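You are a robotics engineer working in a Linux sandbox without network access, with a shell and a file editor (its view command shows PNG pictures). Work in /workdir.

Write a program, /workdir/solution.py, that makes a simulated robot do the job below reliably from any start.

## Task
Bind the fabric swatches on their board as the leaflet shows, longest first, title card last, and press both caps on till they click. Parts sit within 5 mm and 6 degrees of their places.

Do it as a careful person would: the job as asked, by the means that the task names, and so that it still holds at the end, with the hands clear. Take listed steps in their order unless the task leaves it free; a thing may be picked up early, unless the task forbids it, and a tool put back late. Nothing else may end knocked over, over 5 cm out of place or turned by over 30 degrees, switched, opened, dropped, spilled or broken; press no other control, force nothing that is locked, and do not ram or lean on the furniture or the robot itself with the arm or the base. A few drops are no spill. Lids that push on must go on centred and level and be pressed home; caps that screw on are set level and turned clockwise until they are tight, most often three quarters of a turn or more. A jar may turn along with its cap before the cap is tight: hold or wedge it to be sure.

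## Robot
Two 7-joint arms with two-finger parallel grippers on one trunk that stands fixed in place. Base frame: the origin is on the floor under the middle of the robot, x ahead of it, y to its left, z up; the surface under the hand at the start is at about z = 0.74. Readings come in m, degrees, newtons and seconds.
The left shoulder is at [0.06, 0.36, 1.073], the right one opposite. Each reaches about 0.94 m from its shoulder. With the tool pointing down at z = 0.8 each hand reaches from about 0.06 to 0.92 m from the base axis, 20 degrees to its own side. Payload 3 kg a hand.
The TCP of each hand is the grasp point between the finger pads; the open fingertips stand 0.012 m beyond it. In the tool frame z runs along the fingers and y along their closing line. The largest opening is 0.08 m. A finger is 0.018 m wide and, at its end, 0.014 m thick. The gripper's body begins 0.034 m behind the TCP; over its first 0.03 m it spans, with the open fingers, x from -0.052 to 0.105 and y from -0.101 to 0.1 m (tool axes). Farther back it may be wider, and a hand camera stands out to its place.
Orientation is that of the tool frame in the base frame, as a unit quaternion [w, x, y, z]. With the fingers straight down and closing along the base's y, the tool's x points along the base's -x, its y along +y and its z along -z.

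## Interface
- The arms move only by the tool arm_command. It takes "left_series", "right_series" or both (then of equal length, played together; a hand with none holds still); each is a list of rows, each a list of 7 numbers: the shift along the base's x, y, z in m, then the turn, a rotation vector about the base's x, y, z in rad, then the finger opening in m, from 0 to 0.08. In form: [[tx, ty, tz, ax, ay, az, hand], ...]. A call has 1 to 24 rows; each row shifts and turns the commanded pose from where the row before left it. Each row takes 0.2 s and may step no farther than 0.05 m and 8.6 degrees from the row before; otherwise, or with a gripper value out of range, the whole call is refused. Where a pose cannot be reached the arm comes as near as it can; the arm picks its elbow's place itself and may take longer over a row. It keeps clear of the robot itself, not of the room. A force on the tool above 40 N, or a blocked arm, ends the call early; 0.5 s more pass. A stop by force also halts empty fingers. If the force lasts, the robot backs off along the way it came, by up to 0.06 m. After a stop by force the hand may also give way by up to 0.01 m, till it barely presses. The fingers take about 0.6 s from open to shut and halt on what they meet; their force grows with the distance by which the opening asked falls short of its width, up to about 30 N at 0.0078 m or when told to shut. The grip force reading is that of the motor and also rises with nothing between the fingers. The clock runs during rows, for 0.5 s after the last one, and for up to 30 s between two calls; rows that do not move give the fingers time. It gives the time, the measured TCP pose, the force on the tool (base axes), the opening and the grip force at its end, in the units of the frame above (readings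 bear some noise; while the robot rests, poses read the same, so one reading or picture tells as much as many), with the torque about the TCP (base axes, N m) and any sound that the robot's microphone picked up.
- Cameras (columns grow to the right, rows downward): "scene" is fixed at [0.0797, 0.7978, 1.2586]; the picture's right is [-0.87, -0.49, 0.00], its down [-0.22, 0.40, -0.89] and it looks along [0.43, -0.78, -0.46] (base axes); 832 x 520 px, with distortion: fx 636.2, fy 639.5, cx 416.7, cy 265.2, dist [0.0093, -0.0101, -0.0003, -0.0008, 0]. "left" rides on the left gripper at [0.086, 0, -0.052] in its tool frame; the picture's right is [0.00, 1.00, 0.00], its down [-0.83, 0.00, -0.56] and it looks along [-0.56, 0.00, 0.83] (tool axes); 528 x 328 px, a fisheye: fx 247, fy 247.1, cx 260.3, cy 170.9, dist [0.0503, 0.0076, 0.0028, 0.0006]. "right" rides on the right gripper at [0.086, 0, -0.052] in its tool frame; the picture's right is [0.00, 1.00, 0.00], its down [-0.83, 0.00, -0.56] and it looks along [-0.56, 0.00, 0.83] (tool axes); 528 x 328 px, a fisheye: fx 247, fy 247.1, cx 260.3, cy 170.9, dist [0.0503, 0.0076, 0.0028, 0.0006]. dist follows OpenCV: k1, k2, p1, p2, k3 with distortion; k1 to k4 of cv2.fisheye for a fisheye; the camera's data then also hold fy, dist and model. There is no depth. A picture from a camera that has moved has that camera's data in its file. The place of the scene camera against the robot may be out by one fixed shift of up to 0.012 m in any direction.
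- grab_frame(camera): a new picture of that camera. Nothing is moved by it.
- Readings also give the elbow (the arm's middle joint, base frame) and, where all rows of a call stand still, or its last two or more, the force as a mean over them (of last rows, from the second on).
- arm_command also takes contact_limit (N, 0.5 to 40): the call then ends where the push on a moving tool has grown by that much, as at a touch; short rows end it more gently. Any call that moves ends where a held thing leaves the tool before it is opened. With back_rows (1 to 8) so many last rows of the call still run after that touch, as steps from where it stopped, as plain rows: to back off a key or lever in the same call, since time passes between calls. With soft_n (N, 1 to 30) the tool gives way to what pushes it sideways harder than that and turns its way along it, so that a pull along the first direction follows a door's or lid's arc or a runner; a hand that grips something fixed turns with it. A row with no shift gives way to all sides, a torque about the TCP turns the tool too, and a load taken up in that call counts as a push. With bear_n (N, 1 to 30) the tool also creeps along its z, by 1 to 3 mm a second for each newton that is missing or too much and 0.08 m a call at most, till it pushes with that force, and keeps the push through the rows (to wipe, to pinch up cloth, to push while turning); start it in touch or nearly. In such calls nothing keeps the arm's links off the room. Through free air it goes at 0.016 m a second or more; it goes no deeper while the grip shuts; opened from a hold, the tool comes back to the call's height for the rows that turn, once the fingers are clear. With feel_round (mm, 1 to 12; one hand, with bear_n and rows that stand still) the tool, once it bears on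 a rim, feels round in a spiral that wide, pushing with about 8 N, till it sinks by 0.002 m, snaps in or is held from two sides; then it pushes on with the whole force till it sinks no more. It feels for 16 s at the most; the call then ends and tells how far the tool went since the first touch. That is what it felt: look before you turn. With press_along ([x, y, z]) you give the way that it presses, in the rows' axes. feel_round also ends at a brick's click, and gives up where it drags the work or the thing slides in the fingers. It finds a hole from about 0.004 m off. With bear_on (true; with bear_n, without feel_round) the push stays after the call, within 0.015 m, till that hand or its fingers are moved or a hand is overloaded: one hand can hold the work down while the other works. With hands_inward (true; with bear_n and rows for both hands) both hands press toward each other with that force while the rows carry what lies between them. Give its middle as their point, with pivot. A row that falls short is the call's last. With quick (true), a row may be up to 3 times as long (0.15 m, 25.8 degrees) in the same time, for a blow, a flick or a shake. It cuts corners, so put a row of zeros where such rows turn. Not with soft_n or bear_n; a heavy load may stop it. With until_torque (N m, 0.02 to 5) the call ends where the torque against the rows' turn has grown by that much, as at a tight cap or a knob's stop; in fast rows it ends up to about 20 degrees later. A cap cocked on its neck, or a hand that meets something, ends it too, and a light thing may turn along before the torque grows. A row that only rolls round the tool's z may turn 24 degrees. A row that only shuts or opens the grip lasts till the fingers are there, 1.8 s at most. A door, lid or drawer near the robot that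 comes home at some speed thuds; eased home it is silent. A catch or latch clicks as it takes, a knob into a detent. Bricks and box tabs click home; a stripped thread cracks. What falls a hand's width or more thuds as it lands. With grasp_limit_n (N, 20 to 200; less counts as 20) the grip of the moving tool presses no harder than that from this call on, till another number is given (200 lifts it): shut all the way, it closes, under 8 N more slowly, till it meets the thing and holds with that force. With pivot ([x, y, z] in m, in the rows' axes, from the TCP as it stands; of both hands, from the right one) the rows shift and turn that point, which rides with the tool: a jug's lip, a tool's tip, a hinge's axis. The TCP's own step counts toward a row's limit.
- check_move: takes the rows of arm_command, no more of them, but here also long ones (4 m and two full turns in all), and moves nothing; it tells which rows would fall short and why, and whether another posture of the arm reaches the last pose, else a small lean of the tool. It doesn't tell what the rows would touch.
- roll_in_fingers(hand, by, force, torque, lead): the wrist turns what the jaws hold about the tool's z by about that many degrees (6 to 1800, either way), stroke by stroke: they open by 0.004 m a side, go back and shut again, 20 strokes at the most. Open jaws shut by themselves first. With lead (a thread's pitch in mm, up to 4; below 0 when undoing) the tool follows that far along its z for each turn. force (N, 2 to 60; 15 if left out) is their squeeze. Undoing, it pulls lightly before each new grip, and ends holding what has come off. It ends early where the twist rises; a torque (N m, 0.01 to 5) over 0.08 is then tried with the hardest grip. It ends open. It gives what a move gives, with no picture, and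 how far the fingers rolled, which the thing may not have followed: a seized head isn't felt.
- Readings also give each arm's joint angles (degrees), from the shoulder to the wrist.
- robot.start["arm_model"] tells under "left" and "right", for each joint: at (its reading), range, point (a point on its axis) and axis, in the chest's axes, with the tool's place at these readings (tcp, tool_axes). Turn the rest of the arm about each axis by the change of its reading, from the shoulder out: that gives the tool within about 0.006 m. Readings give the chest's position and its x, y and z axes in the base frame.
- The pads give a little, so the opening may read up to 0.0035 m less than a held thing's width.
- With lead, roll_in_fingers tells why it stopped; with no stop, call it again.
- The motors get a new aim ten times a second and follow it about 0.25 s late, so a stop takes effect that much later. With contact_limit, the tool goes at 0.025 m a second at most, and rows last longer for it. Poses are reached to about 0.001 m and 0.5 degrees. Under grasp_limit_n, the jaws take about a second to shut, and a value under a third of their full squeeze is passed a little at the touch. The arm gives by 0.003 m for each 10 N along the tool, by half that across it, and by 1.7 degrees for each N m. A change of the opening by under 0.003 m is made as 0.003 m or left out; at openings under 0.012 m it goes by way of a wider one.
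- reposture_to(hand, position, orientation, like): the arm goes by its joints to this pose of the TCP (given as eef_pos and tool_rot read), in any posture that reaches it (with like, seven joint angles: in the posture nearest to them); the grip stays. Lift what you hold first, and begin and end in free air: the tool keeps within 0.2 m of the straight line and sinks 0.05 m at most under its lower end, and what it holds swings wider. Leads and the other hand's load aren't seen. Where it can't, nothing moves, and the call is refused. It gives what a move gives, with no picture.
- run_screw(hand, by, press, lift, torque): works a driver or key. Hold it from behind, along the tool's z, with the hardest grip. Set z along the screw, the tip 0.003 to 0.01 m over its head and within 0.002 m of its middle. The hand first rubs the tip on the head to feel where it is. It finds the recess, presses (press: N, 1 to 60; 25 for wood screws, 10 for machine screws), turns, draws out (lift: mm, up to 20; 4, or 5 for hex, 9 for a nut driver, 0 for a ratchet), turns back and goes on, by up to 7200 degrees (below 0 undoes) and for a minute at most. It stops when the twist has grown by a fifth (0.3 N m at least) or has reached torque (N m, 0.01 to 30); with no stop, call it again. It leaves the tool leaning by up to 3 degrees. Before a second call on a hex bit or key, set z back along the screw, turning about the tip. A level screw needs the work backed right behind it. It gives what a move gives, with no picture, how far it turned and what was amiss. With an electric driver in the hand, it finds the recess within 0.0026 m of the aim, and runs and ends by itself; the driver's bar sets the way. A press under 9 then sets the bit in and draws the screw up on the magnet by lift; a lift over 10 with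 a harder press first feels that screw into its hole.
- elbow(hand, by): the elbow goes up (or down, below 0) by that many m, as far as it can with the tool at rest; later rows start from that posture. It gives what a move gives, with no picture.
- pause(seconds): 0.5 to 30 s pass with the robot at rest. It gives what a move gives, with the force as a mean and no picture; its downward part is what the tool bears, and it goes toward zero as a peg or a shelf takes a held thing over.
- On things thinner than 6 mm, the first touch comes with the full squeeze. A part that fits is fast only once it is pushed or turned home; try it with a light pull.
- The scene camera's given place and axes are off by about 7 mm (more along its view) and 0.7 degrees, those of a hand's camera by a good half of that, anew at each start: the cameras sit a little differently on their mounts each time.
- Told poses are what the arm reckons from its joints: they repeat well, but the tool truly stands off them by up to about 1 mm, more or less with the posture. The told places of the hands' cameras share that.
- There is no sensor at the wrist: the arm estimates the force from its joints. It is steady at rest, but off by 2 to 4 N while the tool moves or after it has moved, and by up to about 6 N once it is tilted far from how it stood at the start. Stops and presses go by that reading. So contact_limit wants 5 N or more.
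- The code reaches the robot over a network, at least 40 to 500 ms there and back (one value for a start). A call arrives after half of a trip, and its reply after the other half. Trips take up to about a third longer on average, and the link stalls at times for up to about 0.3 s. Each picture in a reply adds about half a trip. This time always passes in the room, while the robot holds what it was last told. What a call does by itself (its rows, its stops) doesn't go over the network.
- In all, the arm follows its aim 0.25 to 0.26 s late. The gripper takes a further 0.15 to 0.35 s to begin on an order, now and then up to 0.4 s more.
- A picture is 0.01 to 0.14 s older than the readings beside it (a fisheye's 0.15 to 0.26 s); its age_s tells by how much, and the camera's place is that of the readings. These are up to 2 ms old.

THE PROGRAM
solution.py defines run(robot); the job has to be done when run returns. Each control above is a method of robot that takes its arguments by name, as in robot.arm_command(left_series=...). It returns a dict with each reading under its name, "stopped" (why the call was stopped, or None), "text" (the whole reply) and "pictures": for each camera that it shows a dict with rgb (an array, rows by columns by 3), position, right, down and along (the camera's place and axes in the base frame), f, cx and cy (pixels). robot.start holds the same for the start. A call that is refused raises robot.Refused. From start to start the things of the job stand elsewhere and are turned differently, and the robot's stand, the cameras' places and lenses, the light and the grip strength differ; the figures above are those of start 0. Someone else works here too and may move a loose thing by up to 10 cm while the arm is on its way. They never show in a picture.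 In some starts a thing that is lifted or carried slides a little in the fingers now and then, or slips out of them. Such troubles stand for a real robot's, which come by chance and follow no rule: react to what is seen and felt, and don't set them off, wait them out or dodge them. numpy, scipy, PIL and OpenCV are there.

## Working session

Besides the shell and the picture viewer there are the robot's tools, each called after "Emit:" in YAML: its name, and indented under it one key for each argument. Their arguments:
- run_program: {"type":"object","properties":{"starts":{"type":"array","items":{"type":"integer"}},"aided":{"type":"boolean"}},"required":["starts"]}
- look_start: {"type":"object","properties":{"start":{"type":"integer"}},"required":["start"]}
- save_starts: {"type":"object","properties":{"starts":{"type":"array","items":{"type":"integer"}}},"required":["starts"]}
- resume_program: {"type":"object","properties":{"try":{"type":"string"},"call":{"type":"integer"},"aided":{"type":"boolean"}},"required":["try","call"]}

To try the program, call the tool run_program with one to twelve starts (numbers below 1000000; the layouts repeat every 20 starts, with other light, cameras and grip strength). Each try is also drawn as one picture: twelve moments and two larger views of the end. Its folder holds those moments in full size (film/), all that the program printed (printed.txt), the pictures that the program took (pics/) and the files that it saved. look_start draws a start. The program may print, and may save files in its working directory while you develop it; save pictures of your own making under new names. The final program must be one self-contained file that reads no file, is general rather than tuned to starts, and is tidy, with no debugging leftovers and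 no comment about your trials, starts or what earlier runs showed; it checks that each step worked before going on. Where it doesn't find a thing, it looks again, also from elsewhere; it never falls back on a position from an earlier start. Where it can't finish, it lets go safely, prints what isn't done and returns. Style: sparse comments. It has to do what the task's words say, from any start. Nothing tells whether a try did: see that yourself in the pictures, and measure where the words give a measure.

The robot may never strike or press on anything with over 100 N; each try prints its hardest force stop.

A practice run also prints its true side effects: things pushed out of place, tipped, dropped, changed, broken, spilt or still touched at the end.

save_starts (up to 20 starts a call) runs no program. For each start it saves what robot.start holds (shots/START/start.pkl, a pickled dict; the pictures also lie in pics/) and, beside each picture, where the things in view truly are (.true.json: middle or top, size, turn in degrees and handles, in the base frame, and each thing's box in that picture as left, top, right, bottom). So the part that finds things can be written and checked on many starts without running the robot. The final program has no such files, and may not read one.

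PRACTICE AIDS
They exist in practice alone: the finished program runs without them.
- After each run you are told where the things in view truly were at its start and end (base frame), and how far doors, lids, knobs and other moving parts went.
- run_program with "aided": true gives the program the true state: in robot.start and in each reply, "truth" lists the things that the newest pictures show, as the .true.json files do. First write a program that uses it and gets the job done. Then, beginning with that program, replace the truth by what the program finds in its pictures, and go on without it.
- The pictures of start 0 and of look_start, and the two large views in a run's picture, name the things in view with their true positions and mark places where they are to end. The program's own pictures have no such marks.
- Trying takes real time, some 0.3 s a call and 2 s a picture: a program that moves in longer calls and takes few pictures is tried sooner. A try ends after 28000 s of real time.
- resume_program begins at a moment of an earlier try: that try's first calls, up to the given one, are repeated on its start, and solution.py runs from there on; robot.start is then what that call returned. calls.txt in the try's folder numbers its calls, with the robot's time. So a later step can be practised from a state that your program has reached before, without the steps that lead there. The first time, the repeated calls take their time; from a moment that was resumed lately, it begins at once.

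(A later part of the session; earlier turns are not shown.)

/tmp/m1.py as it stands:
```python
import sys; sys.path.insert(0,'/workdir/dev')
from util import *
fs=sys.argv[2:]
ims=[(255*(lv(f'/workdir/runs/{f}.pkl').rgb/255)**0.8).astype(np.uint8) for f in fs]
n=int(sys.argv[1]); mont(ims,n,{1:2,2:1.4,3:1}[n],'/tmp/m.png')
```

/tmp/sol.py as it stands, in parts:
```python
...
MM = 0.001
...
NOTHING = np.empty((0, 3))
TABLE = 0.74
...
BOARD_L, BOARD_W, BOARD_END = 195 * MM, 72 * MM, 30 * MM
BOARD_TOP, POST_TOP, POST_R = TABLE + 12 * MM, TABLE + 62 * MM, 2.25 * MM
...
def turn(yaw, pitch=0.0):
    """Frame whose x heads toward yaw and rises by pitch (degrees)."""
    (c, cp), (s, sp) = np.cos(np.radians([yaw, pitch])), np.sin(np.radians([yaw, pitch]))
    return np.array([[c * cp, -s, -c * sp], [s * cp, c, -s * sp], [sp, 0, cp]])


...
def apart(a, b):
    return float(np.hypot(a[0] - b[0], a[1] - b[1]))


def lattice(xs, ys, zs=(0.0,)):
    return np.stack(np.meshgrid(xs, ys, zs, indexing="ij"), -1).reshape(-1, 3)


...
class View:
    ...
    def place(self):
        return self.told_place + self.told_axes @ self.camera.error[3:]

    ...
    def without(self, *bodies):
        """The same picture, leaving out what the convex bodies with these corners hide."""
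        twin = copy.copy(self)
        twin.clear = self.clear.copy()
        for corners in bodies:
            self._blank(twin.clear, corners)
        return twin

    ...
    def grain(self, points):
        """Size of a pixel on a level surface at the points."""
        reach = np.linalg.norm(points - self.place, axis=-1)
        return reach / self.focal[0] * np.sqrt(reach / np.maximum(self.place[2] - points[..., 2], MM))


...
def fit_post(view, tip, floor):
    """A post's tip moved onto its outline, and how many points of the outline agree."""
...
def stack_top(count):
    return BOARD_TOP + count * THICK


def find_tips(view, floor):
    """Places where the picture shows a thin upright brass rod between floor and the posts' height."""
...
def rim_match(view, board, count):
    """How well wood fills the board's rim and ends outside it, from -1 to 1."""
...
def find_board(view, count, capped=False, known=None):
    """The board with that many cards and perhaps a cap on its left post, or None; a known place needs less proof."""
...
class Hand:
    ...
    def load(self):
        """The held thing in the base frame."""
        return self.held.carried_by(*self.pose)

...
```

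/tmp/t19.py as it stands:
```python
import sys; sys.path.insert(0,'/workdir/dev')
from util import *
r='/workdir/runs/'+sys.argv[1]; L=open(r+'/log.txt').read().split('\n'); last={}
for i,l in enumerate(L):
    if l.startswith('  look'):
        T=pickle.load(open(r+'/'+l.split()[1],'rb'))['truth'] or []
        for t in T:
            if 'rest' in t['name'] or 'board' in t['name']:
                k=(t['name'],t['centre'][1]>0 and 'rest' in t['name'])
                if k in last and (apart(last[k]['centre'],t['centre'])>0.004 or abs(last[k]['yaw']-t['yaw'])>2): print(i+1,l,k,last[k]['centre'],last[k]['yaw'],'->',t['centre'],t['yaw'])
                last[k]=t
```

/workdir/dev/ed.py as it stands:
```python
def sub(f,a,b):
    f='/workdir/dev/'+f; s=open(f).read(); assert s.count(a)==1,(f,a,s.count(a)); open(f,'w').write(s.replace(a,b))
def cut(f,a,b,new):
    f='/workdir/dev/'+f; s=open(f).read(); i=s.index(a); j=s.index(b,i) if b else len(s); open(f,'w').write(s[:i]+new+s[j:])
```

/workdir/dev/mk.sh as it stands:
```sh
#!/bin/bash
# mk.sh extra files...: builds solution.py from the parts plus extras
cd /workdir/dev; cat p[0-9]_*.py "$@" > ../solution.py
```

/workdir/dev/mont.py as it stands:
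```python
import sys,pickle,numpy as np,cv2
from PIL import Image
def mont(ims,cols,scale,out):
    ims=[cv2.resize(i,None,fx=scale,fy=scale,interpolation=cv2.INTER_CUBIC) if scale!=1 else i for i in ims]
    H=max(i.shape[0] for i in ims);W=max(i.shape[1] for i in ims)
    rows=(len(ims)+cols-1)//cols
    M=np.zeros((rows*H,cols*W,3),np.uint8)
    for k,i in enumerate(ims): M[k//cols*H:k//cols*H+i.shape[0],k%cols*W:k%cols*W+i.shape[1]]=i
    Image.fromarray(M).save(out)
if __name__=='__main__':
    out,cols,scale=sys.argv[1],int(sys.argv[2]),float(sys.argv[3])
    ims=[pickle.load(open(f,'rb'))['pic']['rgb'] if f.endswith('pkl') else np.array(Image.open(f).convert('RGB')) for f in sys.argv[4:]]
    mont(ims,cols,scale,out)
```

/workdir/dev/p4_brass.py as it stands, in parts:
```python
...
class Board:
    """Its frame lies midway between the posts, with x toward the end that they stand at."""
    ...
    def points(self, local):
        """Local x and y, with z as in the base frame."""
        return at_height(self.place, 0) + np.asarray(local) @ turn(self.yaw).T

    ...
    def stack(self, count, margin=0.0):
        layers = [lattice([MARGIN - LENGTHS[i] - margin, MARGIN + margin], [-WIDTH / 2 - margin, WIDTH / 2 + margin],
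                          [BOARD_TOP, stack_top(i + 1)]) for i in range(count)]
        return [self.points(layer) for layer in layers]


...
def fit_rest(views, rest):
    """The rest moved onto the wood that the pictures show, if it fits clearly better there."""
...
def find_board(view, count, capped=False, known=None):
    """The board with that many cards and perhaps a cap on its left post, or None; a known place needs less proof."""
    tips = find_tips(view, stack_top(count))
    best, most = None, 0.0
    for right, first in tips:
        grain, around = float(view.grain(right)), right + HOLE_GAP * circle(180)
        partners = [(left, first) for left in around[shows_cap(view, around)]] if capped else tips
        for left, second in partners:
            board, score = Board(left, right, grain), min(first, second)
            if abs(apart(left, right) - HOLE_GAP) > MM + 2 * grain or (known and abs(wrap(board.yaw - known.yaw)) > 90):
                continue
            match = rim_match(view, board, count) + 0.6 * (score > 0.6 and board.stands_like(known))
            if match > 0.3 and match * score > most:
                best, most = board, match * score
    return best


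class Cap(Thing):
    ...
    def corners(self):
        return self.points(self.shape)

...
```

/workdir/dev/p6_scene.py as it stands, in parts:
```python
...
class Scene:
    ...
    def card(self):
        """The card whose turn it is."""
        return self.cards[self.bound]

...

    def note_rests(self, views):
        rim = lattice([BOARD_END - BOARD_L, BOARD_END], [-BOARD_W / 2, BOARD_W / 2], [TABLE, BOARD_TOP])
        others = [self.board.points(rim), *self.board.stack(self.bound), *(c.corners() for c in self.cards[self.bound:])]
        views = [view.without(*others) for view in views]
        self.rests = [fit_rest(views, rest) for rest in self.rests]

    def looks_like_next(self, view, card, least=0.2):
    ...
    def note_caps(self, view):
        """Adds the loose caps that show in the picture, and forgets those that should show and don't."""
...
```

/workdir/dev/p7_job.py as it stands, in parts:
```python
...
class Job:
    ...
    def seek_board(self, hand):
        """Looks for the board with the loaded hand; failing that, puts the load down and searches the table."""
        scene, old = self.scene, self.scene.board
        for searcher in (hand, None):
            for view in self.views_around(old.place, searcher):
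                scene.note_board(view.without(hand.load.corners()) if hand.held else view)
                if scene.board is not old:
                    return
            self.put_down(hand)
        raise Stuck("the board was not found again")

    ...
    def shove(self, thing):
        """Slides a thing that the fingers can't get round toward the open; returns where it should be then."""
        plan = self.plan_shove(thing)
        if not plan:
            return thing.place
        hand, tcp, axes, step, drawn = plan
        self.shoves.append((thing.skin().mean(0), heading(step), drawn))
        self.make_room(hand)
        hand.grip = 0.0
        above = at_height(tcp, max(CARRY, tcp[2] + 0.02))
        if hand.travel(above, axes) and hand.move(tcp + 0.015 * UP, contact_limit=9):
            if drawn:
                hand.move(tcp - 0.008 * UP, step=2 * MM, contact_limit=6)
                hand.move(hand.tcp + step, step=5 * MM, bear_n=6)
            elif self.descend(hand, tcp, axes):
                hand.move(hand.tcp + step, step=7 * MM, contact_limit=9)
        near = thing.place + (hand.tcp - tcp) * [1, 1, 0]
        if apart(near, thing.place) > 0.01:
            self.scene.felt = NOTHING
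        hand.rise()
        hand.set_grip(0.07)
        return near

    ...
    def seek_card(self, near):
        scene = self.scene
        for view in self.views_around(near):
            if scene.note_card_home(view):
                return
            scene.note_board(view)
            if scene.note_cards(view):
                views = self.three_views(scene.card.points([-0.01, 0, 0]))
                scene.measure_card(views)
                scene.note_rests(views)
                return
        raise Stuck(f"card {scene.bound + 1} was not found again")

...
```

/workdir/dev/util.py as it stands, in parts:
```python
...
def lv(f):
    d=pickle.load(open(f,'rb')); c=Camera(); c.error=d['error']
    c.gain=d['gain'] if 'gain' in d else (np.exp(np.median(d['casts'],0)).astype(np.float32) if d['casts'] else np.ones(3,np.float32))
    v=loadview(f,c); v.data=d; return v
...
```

```bash
cd /workdir; cat > /tmp/t27.py <<'EOF'
import sys; sys.path.insert(0,'/workdir/dev')
from util import *
out=pickle.load(open('/tmp/boards.pkl','rb')); R=[]
for n,(f,k,capped,e,match,p,yaw) in enumerate(out):
    if capped or (e<0.015 and n%5): continue
    v=lv(f); b=find_board(v,k)
    tips=find_tips(v,stack_top(k))
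    if e>0.015:
        print(f[14:],k,b and b.place.round(3),[(t[:2].round(3).tolist(),round(s,2),round(fit_post(v,t,stack_top(k))[1],1)) for t,s in tips],'grain',b and b.grain); continue
    mine=[(t,s) for t,s in tips if abs(apart(t,p)-0.016)<0.005]
    if len(mine)>=2: R.append((min(s for t,s in mine[:2]),min(fit_post(v,t,stack_top(k))[1] for t,s in mine[:2]),match,v.grain(p)*1000,k))
R=np.array(R); print(len(R)); print(np.percentile(R,(0,1,5,25,50,95),axis=0).round(2))
print(R[R[:,0]<0.6].round(2))
EOF
python /tmp/t27.py; python /tmp/m1.py 2 030_start16/v121 038_start35/v072
```

```text
030_start16/v121.pkl 6 [0.693 0.008 0.802] [([0.696, 0.033], 0.45, 13.0), ([0.697, -0.008], 0.44, 21.7), ([0.696, 0.028], 0.42, 13.7), ([0.696, 0.02], 0.39, 16.3), ([0.594, -0.012], 0.36, 2.9), ([0.696, 0.012], 0.34, 14.2), ([0.69, 0.03], 0.31, 14.9), ([0.696, 0.005], 0.31, 15.4), ([0.59, -0.016], 0.29, 12.2), ([0.69, 0.018], 0.29, 17.4), ([0.69, 0.025], 0.29, 15.0), ([0.696, -0.002], 0.29, 17.1)] grain 0.0008254930729854155
038_start35/v072.pkl 6 [ 0.536 -0.067  0.802] [([0.54, -0.09], 0.32, 7.8), ([0.541, 0.073], 0.29, 17.5), ([0.553, -0.051], 0.28, 9.2), ([0.526, -0.055], 0.26, 11.1), ([0.545, -0.08], 0.25, 5.0), ([0.537, 0.068], 0.23, 13.8), ([0.549, -0.069], 0.23, 4.7), ([0.534, -0.062], 0.22, 6.5), ([0.533, -0.055], 0.22, 10.2), ([0.554, -0.057], 0.22, 10.3)] grain 0.0006433759527356419
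038_start35/v072.pkl 5 [ 0.536 -0.067  0.802] [([0.541, -0.09], 0.31, 10.7), ([0.553, -0.052], 0.26, 10.3), ([0.545, -0.08], 0.25, 4.8), ([0.549, -0.069], 0.24, 4.8), ([0.539, 0.074], 0.22, 11.9), ([0.555, -0.072], 0.21, 5.4), ([0.549, 0.101], 0.21, 5.7), ([0.527, -0.055], 0.21, 14.0), ([0.533, -0.054], 0.2, 11.2)] grain 0.0006432510550198271
342
[[ 0.31  5.75 -0.1   0.4   0.  ]
 [ 0.57  7.66  0.    0.42  0.  ]
 [ 0.72 12.25  0.3   0.46  1.  ]
 [ 0.94 18.25  0.7   0.51  3.  ]
 [ 1.02 21.6   0.8   0.56  5.  ]
 [ 1.21 27.16  0.9   1.15  8.  ]]
[[ 0.31  6.48  0.7   0.55  8.  ]
 [ 0.52 20.84  0.8   0.91  4.  ]
 [ 0.56 28.45  0.9   1.52  0.  ]
 [ 0.59 26.    0.8   1.32  7.  ]
 [ 0.45 27.25  0.8   1.5   6.  ]
 [ 0.58 28.95  0.9   1.52  1.  ]]
```

View /tmp/m.png

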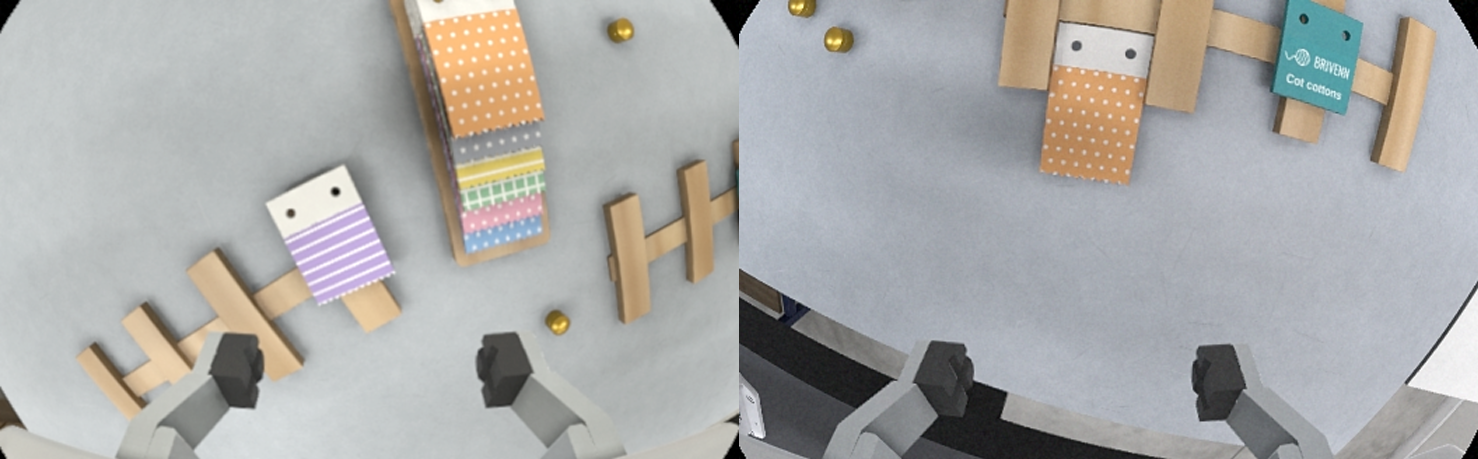

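```bash
cd /workdir/dev; python - <<'EOF'
import sys; sys.path.insert(0,'/workdir/dev')
from ed import *
sub('p4_brass.py','''    best, most = None, 0.0
    for right, first''','''    best, most = None, 0.25
    for right, first''')
sub('p6_scene.py','''    def note_rests(self, views):
        rim = lattice([BOARD_END - BOARD_L, BOARD_END], [-BOARD_W / 2, BOARD_W / 2], [TABLE, BOARD_TOP])
        others = [self.board.points(rim), *self.board.stack(self.bound), *(c.corners() for c in self.cards[self.bound:])]
        views = [view.without(*others) for view in views]
        self.rests = [fit_rest(views, rest) for rest in self.rests]
''','''    def note_surroundings(self, views):
        """Updates the caps and the rests."""
        self.note_caps(views[0])
        slab = lattice([BOARD_END - BOARD_L, BOARD_END], [-BOARD_W / 2, BOARD_W / 2], [TABLE, BOARD_TOP])
        cards = self.board.stack(self.bound) + [card.corners() for card in self.cards[self.bound:]]
        views = [view.without(self.board.points(slab), *cards) for view in views]
        self.rests = [fit_rest(views, rest) for rest in self.rests]
''')
sub('p7_job.py','''        scene.note_rests(views)
        scene.note_caps(views[0])
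''','''        scene.note_surroundings(views)
''')
sub('p7_job.py','scene.note_rests(views)','scene.note_surroundings(views)')
sub('p7_job.py','''        if not plan:
            return thing.place
''','''        if not plan:
            self.scene.felt = NOTHING
            self.seek_board(self.hands[int(self.scene.board.place[1] < 0)])
            return thing.place
''')
sub('p7_job.py','"""Looks for the board with the loaded hand; failing that, puts the load down and searches the table."""','"""Looks for the board with that hand; failing that, puts its load down and searches the table."""')
EOF
cd ..; cat > /tmp/t28.py <<'EOF'
import sys; sys.path.insert(0,'/workdir/dev')
from util import *
out=pickle.load(open('/tmp/boards.pkl','rb')); n=miss=0
for i,(f,k,capped,e,match,p,yaw) in enumerate(out):
    if e<0.015 and i%6: continue
    v=lv(f); fr=turn(yaw); known=Board(p+fr[:,1]*0.016,p-fr[:,1]*0.016,MM)
    b=find_board(v,k,capped,known); n+=1
    if e>0.015: print('phantom',b)
    elif not b: miss+=1; print(f[14:],k,capped,match)
print(n,miss)
EOF
python /tmp/t28.py
```

```text
021_start0/v015.pkl 0 0 0.9
022_start34/v015.pkl 0 0 0.9
023_start0/v015.pkl 0 0 0.9
023_start16/v015.pkl 0 0 0.9
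023_start7/v015.pkl 0 0 0.9
023_start9/v015.pkl 0 0 0.9
024_start40/v015.pkl 0 0 0.9
024_start42/v093.pkl 8 1 0.5
024_start44/v015.pkl 0 0 0.8
024_start45/v015.pkl 0 0 0.9
024_start46/v015.pkl 0 0 0.8
024_start47/v015.pkl 0 0 0.9
025_start51/v015.pkl 0 0 0.8
025_start53/v015.pkl 0 0 0.9
025_start56/v015.pkl 0 0 0.9
025_start58/v015.pkl 0 0 0.9
025_start59/v015.pkl 0 0 0.9
030_start12/v015.pkl 0 0 0.9
030_start16/v015.pkl 0 0 0.9
phantom None
030_start3/v173.pkl 8 0 0.4
030_start7/v015.pkl 0 0 0.6
031_start78/v015.pkl 0 0 0.8
032_start69/v036.pkl 0 0 0.8
032_start85/v015.pkl 0 0 0.9
036_start12/v015.pkl 0 0 0.9
037_start12/v015.pkl 0 0 0.9
037_start18/v015.pkl 0 0 0.9
037_start2/v015.pkl 0 0 0.8
038_start121/v015.pkl 0 0 0.9
038_start27/v015.pkl 0 0 0.9
038_start32/v015.pkl 0 0 0.7
038_start35/v015.pkl 0 0 0.9
phantom None
phantom None
038_start7/v015.pkl 0 0 0.9
038_start7/v054.pkl 4 0 0.0
347 34
```

```bash
cd /workdir; cat > /tmp/t29.py <<'EOF'
import sys; sys.path.insert(0,'/workdir/dev')
from util import *
out=pickle.load(open('/tmp/boards.pkl','rb'))
for f,k,capped,e,match,p,yaw in out:
    if not any(s in f for s in ('024_start42/v093','030_start3/v173','038_start7/v054')): continue
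    v=lv(f); fr=turn(yaw); known=Board(p+fr[:,1]*0.016,p-fr[:,1]*0.016,MM); b=find_board(v,k,capped,known)
    print(f[14:],k,capped,match,b and b.place,[(round(apart(t,p)*1000),round(s,2)) for t,s in find_tips(v,stack_top(k))][:4],rim_match(v,known,k))
EOF
python /tmp/t29.py; SRC=/workdir/keep/v8 python /tmp/t29.py;  python /tmp/m1.py 3 024_start42/v093 030_start3/v173 038_start7/v054
```

```text
024_start42/v093.pkl 8 1 0.5 None [(22, 0.35), (22, 0.34), (24, 0.33), (28, 0.29)] 0.75
030_start3/v173.pkl 8 0 0.4 None [(16, 1.26), (103, 0.34), (23, 0.33), (15, 0.27)] 0.75
038_start7/v054.pkl 4 0 0.0 None [(14, 1.19), (17, 1.14), (14, 0.35), (18, 0.25)] -0.7777777777777778
024_start42/v093.pkl 8 1 0.5 [0.69555513 0.06234894 0.802     ] [(22, 0.35), (22, 0.34), (24, 0.33), (28, 0.29)] 0.75
030_start3/v173.pkl 8 0 0.4 [0.6867866  0.00921661 0.802     ] [(16, 1.26), (103, 0.34), (23, 0.33), (15, 0.27)] 0.75
038_start7/v054.pkl 4 0 0.0 None [(14, 1.19), (17, 1.14), (14, 0.35), (18, 0.25)] -0.7777777777777778
```

View /tmp/m.png

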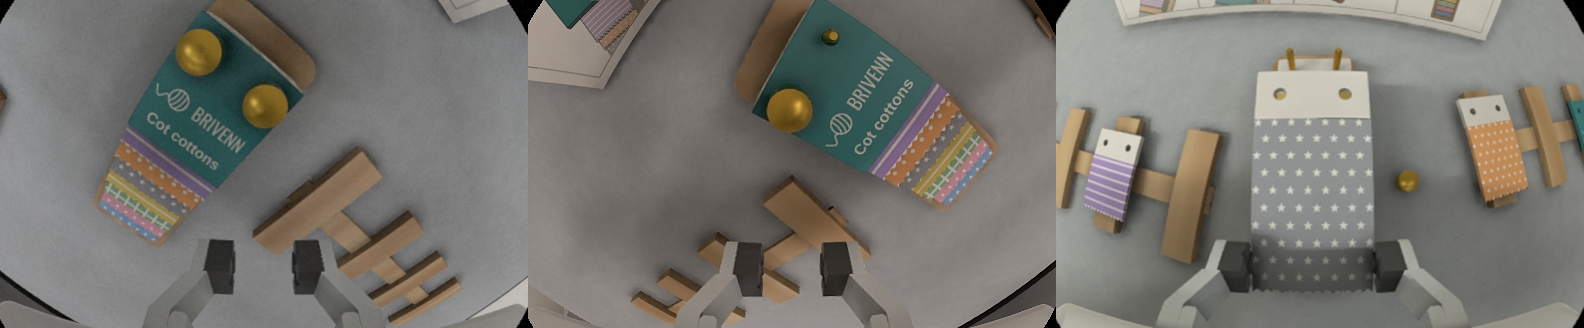

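```bash
cd /workdir/dev; ./mk.sh dbg.py inject.py; cd ..; python -c "import solution"
```

```text
(no output)
```

Emit:
run_program:
  starts: [35,21,26,28,33,37]
  aided: true

```text
start 35: the program ran to its end; ended at 1376 s after 638 calls; force stops 0; side effects: none; picture: runs/039_start35/film.png
truly, at the start (base frame, m): swatch board middle [0.694, 0.103, 0.771], turned 95.0 degrees; fabric swatch middle [0.611, -0.097, 0.753], turned -77.0 degrees; fabric swatch middle [0.802, 0.391, 0.753], turned -87.0 degrees; fabric swatch middle [0.81, 0.217, 0.753], turned -87.0 degrees; fabric swatch middle [0.65, -0.267, 0.753], turned -77.0 degrees; fabric swatch middle [0.799, 0.478, 0.753], turned -87.0 degrees; fabric swatch middle [0.592, -0.012, 0.753], turned -77.0 degrees; fabric swatch middle [0.806, 0.304, 0.753], turned -87.0 degrees; title card middle [0.631, -0.182, 0.753], turned -77.0 degrees; brass cap middle [0.536, 0.116, 0.748], turned 67.0 degrees; brass cap middle [0.554, 0.161, 0.748], turned 65.0 degrees; card rest middle [0.621, -0.139, 0.745], turned -77.0 degrees
truly, at the end (base frame, m): swatch board middle [0.609, 0.093, 0.771], turned 87.0 degrees; fabric swatch middle [0.613, 0.094, 0.754], turned 88.0 degrees; fabric swatch middle [0.605, 0.095, 0.759], turned 88.0 degrees; fabric swatch middle [0.597, 0.093, 0.764], turned 87.0 degrees; fabric swatch middle [0.59, 0.095, 0.769], turned 87.0 degrees; fabric swatch middle [0.583, 0.095, 0.774], turned 87.0 degrees; fabric swatch middle [0.575, 0.095, 0.779], turned 87.0 degrees; fabric swatch middle [0.568, 0.096, 0.784], turned 87.0 degrees; title card middle [0.56, 0.096, 0.789], turned 87.0 degrees; brass cap middle [0.542, 0.113, 0.8], turned -32.0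 degrees; brass cap middle [0.54, 0.081, 0.8], turned -123.0 degrees; folded bib middle [0.55, -0.68, 0.748], turned 3.0 degrees; card rest middle [0.804, 0.348, 0.745], turned -87.0 degrees; mitten pack middle [0.69, -0.68, 0.748], turned -4.0 degrees; card rest middle [0.621, -0.14, 0.745], turned -77.0 degrees; teal mailer left inner wall middle [0.588, -0.786, 0.741], turned to 0.0 degrees (shut 90.0, open 0.0)
truly, parts that move: teal mailer left inner wall turns from 90 (shut) to 0 (open) degrees: 0 at the start, 0 to 0 on the way, 0 at the end; teal mailer left wall top turns from 90 (shut) to 0 (open) degrees: 0 at the start, 0 to 0 on the way, 0 at the end
Done: all cards are bound and both caps are on.

start 21: the program ran to its end; ended at 1279 s after 715 calls; force stops 0; side effects: none; picture: runs/039_start21/film.png
truly, at the start (base frame, m): swatch board middle [0.677, 0.0, 0.771], turned -90.0 degrees; fabric swatch middle [0.58, -0.214, 0.753], turned -79.0 degrees; fabric swatch middle [0.591, 0.302, 0.753], turned -102.0 degrees; fabric swatch middle [0.554, 0.132, 0.753], turned -102.0 degrees; fabric swatch middle [0.614, -0.384, 0.753], turned -79.0 degrees; fabric swatch middle [0.609, 0.387, 0.753], turned -102.0 degrees; fabric swatch middle [0.563, -0.128, 0.753], turned -79.0 degrees; fabric swatch middle [0.572, 0.217, 0.753], turned -102.0 degrees; title card middle [0.597, -0.299, 0.753], turned -79.0 degrees; brass cap middle [0.514, -0.043, 0.748], turned -96.0 degrees; brass cap middle [0.537, -0.001, 0.748], turned -144.0 degrees; card rest middle [0.589, -0.256, 0.745], turned -79.0 degrees; card rest middle [0.582, 0.26, 0.745], turned -102.0 degrees; swatch leaflet middle [0.925, -0.029, 0.873], turned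 -81.0 degrees
truly, at the end (base frame, m): swatch board middle [0.679, 0.001, 0.771], turned -90.0 degrees; fabric swatch middle [0.675, 0.001, 0.754], turned -90.0 degrees; fabric swatch middle [0.683, 0.001, 0.759], turned -89.0 degrees; fabric swatch middle [0.69, 0.001, 0.764], turned -90.0 degrees; fabric swatch middle [0.698, 0.001, 0.769], turned -90.0 degrees; fabric swatch middle [0.705, 0.001, 0.774], turned -90.0 degrees; fabric swatch middle [0.712, 0.001, 0.779], turned -90.0 degrees; fabric swatch middle [0.72, 0.001, 0.784], turned -90.0 degrees; title card middle [0.728, 0.001, 0.789], turned -91.0 degrees; brass cap middle [0.746, 0.017, 0.8], turned -87.0 degrees; brass cap middle [0.746, -0.015, 0.8], turned -142.0 degrees; card rest middle [0.582, 0.259, 0.745], turned -102.0 degrees; card rest middle [0.589, -0.257, 0.745], turned -79.0 degrees; mitten pack middle [0.64, -0.78, 0.748], turned -4.0 degrees; folded bib middle [0.5, -0.78, 0.748], turned 3.0 degrees
Done: all cards are bound and both caps are on.

start 26: the program ran to its end; ended at 1220 s after 638 calls; force stops 0; side effects: none; picture: runs/039_start26/film.png
truly, at the start (base frame, m): swatch board middle [0.598, 0.021, 0.771], turned -82.0 degrees; fabric swatch middle [0.601, -0.223, 0.753], turned -81.0 degrees; fabric swatch middle [0.645, 0.295, 0.753], turned -93.0 degrees; fabric swatch middle [0.636, 0.122, 0.753], turned -93.0 degrees; fabric swatch middle [0.629, -0.395, 0.753], turned -81.0 degrees; fabric swatch middle [0.65, 0.382, 0.753], turned -93.0 degrees; fabric swatch middle [0.587, -0.137, 0.753], turned -81.0 degrees; fabric swatch middle [0.641, 0.208, 0.753], turned -93.0 degrees; title card middle [0.615, -0.309, 0.753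], turned -81.0 degrees; brass cap middle [0.475, -0.059, 0.748], turned -105.0 degrees; brass cap middle [0.46, 0.12, 0.748], turned -145.0 degrees; card rest middle [0.643, 0.252, 0.745], turned -93.0 degrees; swatch leaflet middle [0.843, 0.098, 0.873], turned -89.0 degrees; card rest middle [0.608, -0.266, 0.745], turned -81.0 degrees
truly, at the end (base frame, m): swatch board middle [0.6, 0.019, 0.771], turned -82.0 degrees; fabric swatch middle [0.596, 0.019, 0.754], turned -82.0 degrees; fabric swatch middle [0.604, 0.02, 0.759], turned -82.0 degrees; fabric swatch middle [0.611, 0.021, 0.764], turned -81.0 degrees; fabric swatch middle [0.618, 0.022, 0.769], turned -81.0 degrees; fabric swatch middle [0.626, 0.023, 0.774], turned -81.0 degrees; fabric swatch middle [0.634, 0.024, 0.779], turned -81.0 degrees; fabric swatch middle [0.641, 0.026, 0.784], turned -81.0 degrees; title card middle [0.648, 0.026, 0.789], turned -82.0 degrees; brass cap middle [0.664, 0.045, 0.8], turned -129.0 degrees; brass cap middle [0.669, 0.013, 0.8], turned -175.0 degrees; card rest middle [0.592, -0.269, 0.745], turned -83.0 degrees; card rest middle [0.643, 0.252, 0.745], turned -93.0 degrees; mitten pack middle [0.59, -0.78, 0.748], turned -4.0 degrees; folded bib middle [0.45, -0.78, 0.748], turned 3.0 degrees; swatch leaflet middle [0.858, 0.095, 0.873], turned -85.0 degrees
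Done: all cards are bound and both caps are on.

start 28: the program ran to its end; ended at 913 s after 548 calls; force stops 0; side effects: none; picture: runs/039_start28/film.png
truly, at the start (base frame, m): swatch board middle [0.676, 0.111, 0.771], turned -97.0 degrees; fabric swatch middle [0.634, -0.122, 0.753], turned -84.0 degrees; fabric swatch middle [0.714, 0.429, 0.753], turned -74.0 degrees; fabric swatch middle [0.763, 0.262, 0.753], turned -74.0 degrees; fabric swatch middle [0.654, -0.295, 0.753], turned -84.0 degrees; fabric swatch middle [0.69, 0.512, 0.753], turned -74.0 degrees; fabric swatch middle [0.625, -0.035, 0.753], turned -84.0 degrees; fabric swatch middle [0.739, 0.345, 0.753], turned -74.0 degrees; title card middle [0.644, -0.208, 0.753], turned -84.0 degrees; brass cap middle [0.515, 0.123, 0.748], turned 83.0 degrees; brass cap middle [0.794, -0.123, 0.748], turned -140.0 degrees; card rest middle [0.639, -0.165, 0.745], turned -84.0 degrees; card rest middle [0.727, 0.387, 0.745], turned -74.0 degrees
truly, at the end (base frame, m): swatch board middle [0.677, 0.112, 0.771], turned -96.0 degrees; fabric swatch middle [0.673, 0.112, 0.754], turned -96.0 degrees; fabric swatch middle [0.681, 0.111, 0.759], turned -96.0 degrees; fabric swatch middle [0.688, 0.111, 0.764], turned -96.0 degrees; fabric swatch middle [0.696, 0.11, 0.769], turned -96.0 degrees; fabric swatch middle [0.703, 0.108, 0.774], turned -96.0 degrees; fabric swatch middle [0.71, 0.108, 0.779], turned -96.0 degrees; fabric swatch middle [0.718, 0.107, 0.784], turned -97.0 degrees; title card middle [0.726, 0.106, 0.789], turned -95.0 degrees; brass cap middle [0.746, 0.12, 0.8], turned 37.0 degrees; brass cap middle [0.742, 0.088, 0.8], turned -86.0 degrees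; card rest middle [0.727, 0.387, 0.745], turned -74.0 degrees; mitten pack middle [0.64, -0.68, 0.748], turned -4.0 degrees; folded bib middle [0.5, -0.68, 0.748], turned 3.0 degrees; card rest middle [0.639, -0.165, 0.745], turned -84.0 degrees; teal mailer left inner wall middle [0.538, -0.786, 0.741], turned to 0.0 degrees (shut 90.0, open 0.0)
truly, parts that move: teal mailer left inner wall turns from 90 (shut) to 0 (open) degrees: 0 at the start, 0 to 0 on the way, 0 at the end; teal mailer left wall top turns from 90 (shut) to 0 (open) degrees: 0 at the start, 0 to 0 on the way, 0 at the end
Done: all cards are bound and both caps are on.

start 33: the program ran to its end; ended at 989 s after 542 calls; force stops 0; side effects: none; picture: runs/039_start33/film.png
truly, at the start (base frame, m): swatch board middle [0.499, 0.04, 0.771], turned -89.0 degrees; fabric swatch middle [0.7, -0.135, 0.753], turned -72.0 degrees; fabric swatch middle [0.745, 0.269, 0.753], turned -94.0 degrees; fabric swatch middle [0.731, 0.095, 0.753], turned -94.0 degrees; fabric swatch middle [0.755, -0.3, 0.753], turned -72.0 degrees; fabric swatch middle [0.752, 0.356, 0.753], turned -94.0 degrees; fabric swatch middle [0.672, -0.052, 0.753], turned -72.0 degrees; fabric swatch middle [0.738, 0.182, 0.753], turned -94.0 degrees; title card middle [0.727, -0.217, 0.753], turned -72.0 degrees; brass cap middle [0.611, 0.222, 0.748], turned -157.0 degrees; brass cap middle [0.517, -0.141, 0.748], turned 136.0 degrees; card rest middle [0.742, 0.225, 0.745], turned -94.0 degrees; card rest middle [0.713, -0.176, 0.745], turned -72.0 degrees
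truly, at the end (base frame, m): swatch board middle [0.499, 0.04, 0.771], turned -89.0 degrees; fabric swatch middle [0.495, 0.04, 0.754], turned -89.0 degrees; fabric swatch middle [0.502, 0.04, 0.759], turned -89.0 degrees; fabric swatch middle [0.51, 0.041, 0.764], turned -89.0 degrees; fabric swatch middle [0.517, 0.04, 0.769], turned -89.0 degrees; fabric swatch middle [0.525, 0.04, 0.774], turned -89.0 degrees; fabric swatch middle [0.532, 0.041, 0.779], turned -89.0 degrees; fabric swatch middle [0.54, 0.04, 0.784], turned -89.0 degrees; title card middle [0.548, 0.041, 0.789], turned -90.0 degrees; brass cap middle [0.566, 0.057, 0.8], turned -166.0 degrees; brass cap middle [0.566, 0.025, 0.8], turned -176.0 degrees; card rest middle [0.742, 0.225, 0.745], turned -94.0 degrees; card rest middle [0.713, -0.176, 0.745], turned -72.0 degrees; folded bib middle [0.55, -0.78, 0.748], turned 3.0 degrees; mitten pack middle [0.69, -0.78, 0.748], turned -4.0 degrees
Done: all cards are bound and both caps are on.

start 37: the program ran to its end; ended at 1067 s after 576 calls; force stops 0; side effects: none; picture: runs/039_start37/film.png
truly, at the start (base frame, m): swatch board middle [0.661, -0.006, 0.771], turned -86.0 degrees; fabric swatch middle [0.623, -0.217, 0.753], turned -75.0 degrees; fabric swatch middle [0.681, 0.306, 0.753], turned -94.0 degrees; fabric swatch middle [0.669, 0.132, 0.753], turned -94.0 degrees; fabric swatch middle [0.667, -0.385, 0.753], turned -75.0 degrees; fabric swatch middle [0.687, 0.393, 0.753], turned -94.0 degrees; fabric swatch middle [0.601, -0.132, 0.753], turned -75.0 degrees; fabric swatch middle [0.675, 0.219, 0.753], turned -94.0 degrees; title card middle [0.645, -0.301, 0.753], turned -75.0 degrees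; brass cap middle [0.56, 0.331, 0.748], turned -123.0 degrees; brass cap middle [0.525, -0.009, 0.748], turned -14.0 degrees; card rest middle [0.634, -0.259, 0.745], turned -75.0 degrees; card rest middle [0.678, 0.262, 0.745], turned -94.0 degrees; swatch leaflet middle [0.884, -0.031, 0.873], turned -93.0 degrees
truly, at the end (base frame, m): swatch board middle [0.662, -0.006, 0.771], turned -86.0 degrees; fabric swatch middle [0.659, -0.007, 0.754], turned -86.0 degrees; fabric swatch middle [0.666, -0.006, 0.759], turned -86.0 degrees; fabric swatch middle [0.674, -0.006, 0.764], turned -87.0 degrees; fabric swatch middle [0.681, -0.005, 0.769], turned -86.0 degrees; fabric swatch middle [0.688, -0.005, 0.774], turned -86.0 degrees; fabric swatch middle [0.697, -0.004, 0.779], turned -86.0 degrees; fabric swatch middle [0.703, -0.004, 0.784], turned -86.0 degrees; title card middle [0.711, -0.003, 0.789], turned -86.0 degrees; brass cap middle [0.731, -0.018, 0.8], turned 162.0 degrees; brass cap middle [0.729, 0.014, 0.8], turned 16.0 degrees; card rest middle [0.635, -0.259, 0.745], turned -75.0 degrees; card rest middle [0.678, 0.262, 0.745], turned -94.0 degrees; mitten pack middle [0.59, -0.78, 0.748], turned -4.0 degrees; folded bib middle [0.45, -0.78, 0.748], turned 3.0 degrees
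Done: all cards are bound and both caps are on.
```

```bash
cd /workdir; python dev/rep.py 039; sed -i "s/if 'rest' in t\['name'\] or 'board' in t\['name'\]/if 'rest' in t['name'] or 'board' in t['name'] or 'leaflet' in t['name']/" /tmp/t19.py; python /tmp/t19.py 039_start26; python /tmp/t19.py 039_start35
```

```text
039_start21 Done: all cards are bound and both caps are on. inj=9 homeF=17 seekC=12 put=10 str=5 held=3 pickF=1 touch7=1 oor=1 setF=1
     END cards ok caps [(0.8, 0), (0.8, 0)] board moved 2
039_start26 Done: all cards are bound and both caps are on. inj=8 homeF=27 seekC=20 pickF=3 touch9=1 str=2 held=3 put=5 rest=1 oor=2
     END [('card rest', np.float64(0.016), -2.0), ('swatch leaflet', np.float64(0.015), 4.0)] caps [(0.8, 0), (0.8, 0)] board moved 3
039_start28 Done: all cards are bound and both caps are on. inj=7 homeF=14 seekC=7 setF=1 put=2 capF=1
     END cards ok caps [(0.8, 0), (0.8, 0)] board moved 1
039_start33 Done: all cards are bound and both caps are on. inj=8 homeF=30 seekC=7 slip=1 oor=3 put=2 held=1 setF=3 capmiss=1
     END cards ok caps [(0.8, 0), (0.8, 0)] board moved 0
039_start35 Done: all cards are bound and both caps are on. inj=11 homeF=22 seekC=11 pickF=1 setF=3 capF=3
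     END cards ok caps [(0.8, 0), (0.8, 0)] board moved 86
039_start37 Done: all cards are bound and both caps are on. inj=7 homeF=23 seekC=14 oor=3 held=3 put=4 str=1 setF=1
     END cards ok caps [(0.8, 0), (0.8, 0)] board moved 1
439   look v103.pkl ('card rest', False) [0.608, -0.266, 0.745] -81.0 -> [0.592, -0.269, 0.745] -83.0
799   look v173.pkl ('swatch leaflet', False) [0.843, 0.098, 0.873] -89.0 -> [0.847, 0.097, 0.873] -88.0
823   look v177.pkl ('swatch leaflet', False) [0.847, 0.097, 0.873] -88.0 -> [0.858, 0.095, 0.873] -86.0
629   look v145.pkl ('swatch board', False) [0.692, 0.104, 0.771] 94.0 -> [0.608, 0.093, 0.771] 87.0
```

```bash
cd /workdir; sed -n 772,824p runs/039_start26/log.txt | cut -c1-180; echo; sed -n 420,439p runs/039_start26/log.txt | cut -c1-160; echo; sed -n 620,630p runs/039_start35/log.txt | cut -c1-160
```

```text
SEEK_CARD DOWN at [718.4, -95.2, 745.0] yaw -21 pitch 0 roll 0 sup 0.97 | err [0.0, -1.7, 0.5] true tilt 180
PLAN_CARD 7 None DOWN at [718.4, -95.2, 745.0] yaw -21 pitch 0 roll 0 sup 0.97 | err [0.0, -1.7, 0.5] true tilt 180
  play r 6  -> [0.6339, -0.1087, 0.8901] hd 13 ln 20 F [0.2, 0.5, -0.7] op 0.0675 t 935.5   
  look v169.pkl
  board ([665.9, 27.7, 802.0], 8.2, 31.4, 0.8)
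NOTE_CARD_HOME False
  board ([665.9, 27.6, 802.0], 8.1, 31.4, 0.8)
  play r 5  -> [0.6487, -0.1051, 0.8348] hd 12 ln 20 F [-0.7, 0.0, -0.3] op 0.0675 t 937.9   
  look v170.pkl
  play r 7  -> [0.6766, -0.154, 0.8353] hd 12 ln 20 F [-0.7, -0.4, 0.1] op 0.0675 t 940.2   
  look v171.pkl
  play r 9  -> [0.6539, -0.0476, 0.8346] hd 12 ln 20 F [-0.9, -0.5, 0.4] op 0.0675 t 942.9   
  look v172.pkl
   single DOWN at [718.6, -95.7, 744.6] yaw -21 pitch 0 roll 0 sup 1.00 | err [0.3, -2.1, 0.1] true tilt 180
   single DOWN at [718.1, -95.1, 744.1] yaw -21 pitch 0 roll 0 sup 0.98 | err [-0.2, -1.5, -0.4] true tilt 180
   single DOWN at [718.6, -95.5, 745.3] yaw -21 pitch 0 roll 0 sup 1.00 | err [0.3, -2.0, 0.8] true tilt 180
   STEREO DOWN at [718.5, -95.5, 745.4] yaw -21 pitch 0 roll -0 sup 1.00 | err [0.2, -2.0, 0.7] true tilt 180
SEEK_CARD DOWN at [718.5, -95.5, 745.0] yaw -21 pitch 0 roll 0 sup 1.00 | err [0.2, -2.0, 0.5] true tilt 180
PLAN_CARD 7 None DOWN at [718.5, -95.5, 745.0] yaw -21 pitch 0 roll 0 sup 1.00 | err [0.2, -2.0, 0.5] true tilt 180
  play r 35  -> [0.657, -0.0729, 0.8398] hd -200 ln 18 F [0.0, 1.4, 0.7] op 0.0 t 953.7   
  play r 3 {'contact_limit': 9} -> [0.6552, -0.0723, 0.7701] hd -200 ln 18 F [0.3, 1.1, 2.3] op 0.0 t 957.3   
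  play r 7 {'contact_limit': 9} -> [0.6563, -0.0725, 0.7563] hd -201 ln 18 F [0.3, 0.1, 3.3] op 0.0 t 959.6   
  play r 5 {'contact_limit': 9} -> [0.6826, -0.0818, 0.7559] hd -201 ln 18 F [-2.7, 1.4, 1.4] op 0.0 t 961.6   
  play r 4  -> [0.6828, -0.0818, 0.8397] hd -201 ln 18 F [-0.8, -0.1, 1.1] op 0.0 t 963.1   
  play r 4  -> [0.6828, -0.0818, 0.8397] hd -201 ln 18 F [-0.8, -0.1, 1.0] op 0.0702 t 965.2   
SHOVE [ 0.7453 -0.1054  0.745 ]
  play r 36  -> [0.6348, -0.1181, 0.8907] hd 12 ln 20 F [0.8, 0.5, -1.0] op 0.0702 t 973.9   
  look v173.pkl
  board ([666.5, 27.5, 802.0], 8.2, 31.1, 0.8)
NOTE_CARD_HOME False
  board ([666.4, 27.5, 802.0], 8.2, 31.1, 0.8)
  play r 5  -> [0.6644, -0.1102, 0.8348] hd 11 ln 20 F [-0.2, -0.5, 1.8] op 0.0702 t 976.3   
  look v174.pkl
  play r 7  -> [0.6937, -0.1617, 0.8351] hd 11 ln 20 F [0.2, -0.5, 0.3] op 0.0702 t 978.7   
  look v175.pkl
  play r 9  -> [0.6717, -0.0539, 0.8345] hd 11 ln 20 F [0.0, -0.1, 0.2] op 0.0702 t 981.4   
  look v176.pkl
   single DOWN at [735.6, -102.4, 745.4] yaw -19 pitch 0 roll 0 sup 0.99 | err [0.1, -2.4, 0.9] true tilt 180
   single DOWN at [735.2, -101.5, 744.7] yaw -19 pitch 0 roll 0 sup 0.97 | err [-0.3, -1.4, 0.2] true tilt 180
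   single DOWN at [735.7, -102.1, 744.8] yaw -19 pitch 0 roll 0 sup 0.99 | err [0.2, -2.1, 0.3] true tilt 180
   STEREO DOWN at [735.5, -102.0, 745.5] yaw -19 pitch 0 roll 0 sup 0.97 | err [0.1, -2.0, 0.9] true tilt 180
SEEK_CARD DOWN at [735.6, -102.0, 745.0] yaw -19 pitch 0 roll 0 sup 0.97 | err [0.1, -2.0, 0.5] true tilt 180
PLAN_CARD 7 None DOWN at [735.6, -102.0, 745.0] yaw -19 pitch 0 roll 0 sup 0.97 | err [0.1, -2.0, 0.5] true tilt 180
  play r 35  -> [0.6718, -0.0796, 0.8404] hd -199 ln -0 F [0.1, -0.5, 0.8] op 0.0 t 992.4   
  play r 4 {'contact_limit': 9} -> [0.6717, -0.0805, 0.7679] hd -199 ln -0 F [0.2, 0.4, 1.2] op 0.0 t 996.1   
  play r 7 {'contact_limit': 9} -> [0.6726, -0.0808, 0.7528] hd -199 ln 0 F [0.8, 0.1, 1.5] op 0.0 t 998.4   
  play r 5 {'contact_limit': 9} -> [0.6994, -0.0895, 0.7528] hd -199 ln 0 F [-1.2, 1.2, 0.9] op 0.0 t 1000.4   
  play r 4  -> [0.6987, -0.0892, 0.8405] hd -199 ln 0 F [-0.2, 0.5, -0.7] op 0.0 t 1001.9   
  play r 4  -> [0.6988, -0.0893, 0.8403] hd -199 ln 0 F [-0.2, 0.3, -0.7] op 0.0704 t 1004.0   
SHOVE [ 0.7628 -0.1113  0.745 ]
  play r 36  -> [0.6354, -0.1247, 0.89] hd 12 ln 20 F [-0.2, -0.4, -0.4] op 0.0704 t 1012.5   
  look v177.pkl
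  board ([666.4, 27.9, 802.0], 8.3, 31.0, 0.8)

  look v100.pkl
  play r 7  -> [0.61, -0.3942, 0.8351] hd -9 ln 12 F [-0.3, -0.6, 0.0] op 0.0682 t 458.8   
  look v101.pkl
  play r 9  -> [0.6274, -0.285, 0.8345] hd -9 ln 12 F [0.1, 0.5, 1.0] op 0.0682 t 461.4   
  look v102.pkl
   single at [671.9, -345.8, 755.7] yaw 9 pitch -1 roll 13 sup 1.00 | err [-0.1, -0.7, -0.2] true tilt 16
   single at [672.0, -345.8, 756.4] yaw 9 pitch -1 roll 16 sup 1.00 | err [-0.0, -0.8, 1.0] true tilt 16
   single at [671.5, -347.2, 753.8] yaw 9 pitch 0 roll 14 sup 1.00 | err [-0.4, -2.4, -2.9] true tilt 16
   STEREO at [672.0, -346.0, 757.0] yaw 9 pitch -0 roll 16 sup 1.00 | err [-0.1, -0.9, 1.0] true tilt 16
SEEK_CARD at [672.0, -346.0, 757.0] yaw 9 pitch -0 roll 16 sup 1.00 | err [-0.1, -0.9, 1.0] true tilt 16
PLAN_CARD 3 None at [672.0, -346.0, 757.0] yaw 9 pitch -0 roll 16 sup 1.00 | err [-0.1, -0.9, 1.0] true tilt 16
  play r 27  -> [0.6278, -0.3695, 0.8405] hd -171 ln -0 F [0.2, 1.1, 0.1] op 0.0009 t 474.5   
  play r 3 {'contact_limit': 9} -> [0.6269, -0.3682, 0.7838] hd -171 ln -0 F [-0.6, -0.4, 2.1] op 0.0009 t 477.6   
  play r 13 {'contact_limit': 6} -> [0.6267, -0.3685, 0.7665] hd -171 ln -0 F [-1.4, 1.0, 2.5] op 0.0009 t 480.6 STOP the force on the tool changed by as much a
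  play r 7 {'bear_n': 6} -> [0.6028, -0.3717, 0.7667] hd -171 ln -0 F [2.3, 0.2, 4.6] op 0.0009 t 482.7   
  play r 4  -> [0.6013, -0.3722, 0.8374] hd -171 ln -0 F [-0.1, 0.5, -1.2] op 0.0009 t 484.1   
  play r 4  -> [0.6013, -0.3721, 0.8373] hd -171 ln -0 F [-0.2, 0.6, -1.3] op 0.07 t 486.4   
SHOVE [ 0.6478 -0.3493  0.757 ]
  play r 28  -> [0.5899, -0.3412, 0.8901] hd -9 ln 12 F [0.7, -0.5, -0.3] op 0.07 t 493.4   
  look v103.pkl

  play r 17  -> [0.6974, 0.0466, 0.8392] hd -87 ln 0 F [-1.1, -1.9, 1.0] op 0.0 t 896.5   
  play r 4 {'contact_limit': 9} -> [0.6994, 0.0462, 0.7699] hd -87 ln 0 F [-0.8, -3.5, -0.7] op 0.0 t 900.4   
  play r 7 {'contact_limit': 9} -> [0.6988, 0.0464, 0.7542] hd -87 ln 0 F [-0.4, -1.6, -0.6] op 0.0 t 902.8   
  play r 21 {'contact_limit': 9} -> [0.5601, 0.0406, 0.7543] hd -87 ln 0 F [-1.3, -0.2, -0.6] op 0.0 t 909.4   
  play r 4  -> [0.5603, 0.0407, 0.8402] hd -87 ln 0 F [-2.0, -4.8, 0.5] op 0.0 t 911.0   
  play r 4  -> [0.5602, 0.0407, 0.8399] hd -88 ln 0 F [-1.9, -4.8, -0.2] op 0.07 t 913.2   
SHOVE [0.4882 0.0374 0.7521]
  play r 19  -> [0.5796, -0.4399, 0.9196] hd -35 ln 5 F [-1.2, -1.3, -1.8] op 0.07 t 917.8   
  play l 13  -> [0.4352, 0.0632, 0.8897] hd -27 ln 12 F [-0.5, -0.8, 1.2] op 0.0704 t 921.3   
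  look v145.pkl
  board ([542.3, 97.3, 802.0], 176.9, 32.3, 0.8)
```

```bash
cd /workdir; sed -n 612,620p runs/039_start35/log.txt | cut -c1-160; python /tmp/m1.py 3 039_start35/v141 039_start35/v142 039_start35/v143 039_start35/v144 039_start35/v145 039_start35/v146; grep -n "look v14[1-4]" runs/039_start35/log.txt; grep -E "SEEK_CARD|PLAN_CARD|INJECTED" runs/039_start35/log.txt | tail -12 | cut -c1-170
```

```text
  look v144.pkl
   single at [626.7, 43.3, 751.7] yaw -177 pitch 0 roll -13 sup 0.98 | err [1.1, 0.7, 0.1] true tilt 14
   single at [626.3, 43.3, 751.9] yaw -177 pitch 1 roll -15 sup 0.98 | err [0.7, 0.8, 0.1] true tilt 14
   single at [625.7, 42.5, 749.9] yaw -177 pitch -1 roll -12 sup 1.00 | err [0.2, 0.0, -1.4] true tilt 14
   STEREO at [626.6, 43.2, 752.1] yaw -177 pitch -0 roll -14 sup 0.98 | err [1.0, 0.6, 0.8] true tilt 14
SEEK_CARD at [626.6, 43.2, 752.1] yaw -177 pitch -0 roll -14 sup 0.98 | err [1.0, 0.6, 0.8] true tilt 14
PLAN_CARD 7 None at [626.6, 43.2, 752.1] yaw -177 pitch -0 roll -14 sup 0.98 | err [1.0, 0.6, 0.8] true tilt 14
  play l 15  -> [0.579, 0.4406, 0.9197] hd 35 ln 5 F [-0.3, -0.4, 0.4] op 0.0704 t 892.4   
  play r 17  -> [0.6974, 0.0466, 0.8392] hd -87 ln 0 F [-1.1, -1.9, 1.0] op 0.0 t 896.5   
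603:  look v141.pkl
608:  look v142.pkl
610:  look v143.pkl
612:  look v144.pkl
PLAN_CARD 6 left pos [-29.0, 0.0, 8.6] lean 4.0 roll 0.0 yaw -0.0 op 0.072 at [659.9, 102.8, 787.0] yaw -175 pitch 0 roll 0 sup 0.99 | err [0.8, -0.0, 0.5] true tilt 0
PLAN_CARD 7 left pos [-35.0, 0.0, 2.0] lean 20.0 roll 0.0 yaw -0.0 op 0.072 at [648.6, -178.1, 756.0] yaw 13 pitch 0 roll 0 sup 0.00 | err [-0.4, -0.3, 0.5] true tilt 0
INJECTED DROP
SEEK_CARD at [647.9, 60.0, 778.9] yaw 163 pitch 6 roll 6 sup 0.57 | err [1.2, 0.4, 3.5] true tilt 45
PLAN_CARD 7 None at [647.9, 60.0, 778.9] yaw 163 pitch 6 roll 6 sup 0.57 | err [1.2, 0.4, 3.5] true tilt 45
SEEK_CARD at [626.6, 43.2, 752.1] yaw -177 pitch -0 roll -14 sup 0.98 | err [1.0, 0.6, 0.8] true tilt 14
PLAN_CARD 7 None at [626.6, 43.2, 752.1] yaw -177 pitch -0 roll -14 sup 0.98 | err [1.0, 0.6, 0.8] true tilt 14
SEEK_CARD at [498.2, 20.9, 750.5] yaw -162 pitch -4 roll -9 sup 0.99 | err [0.8, 1.1, 0.2] true tilt 9
PLAN_CARD 7 left pos [-15.3, -0.8, 7.1] lean 12.0 roll -5.0 yaw 0.0 op 0.072 at [498.2, 20.9, 750.5] yaw -162 pitch -4 roll -9 sup 0.99 | err [0.8, 1.1, 0.2] true tilt 9
INJECTED DROP
INJECTED DROP
INJECTED DROP
```

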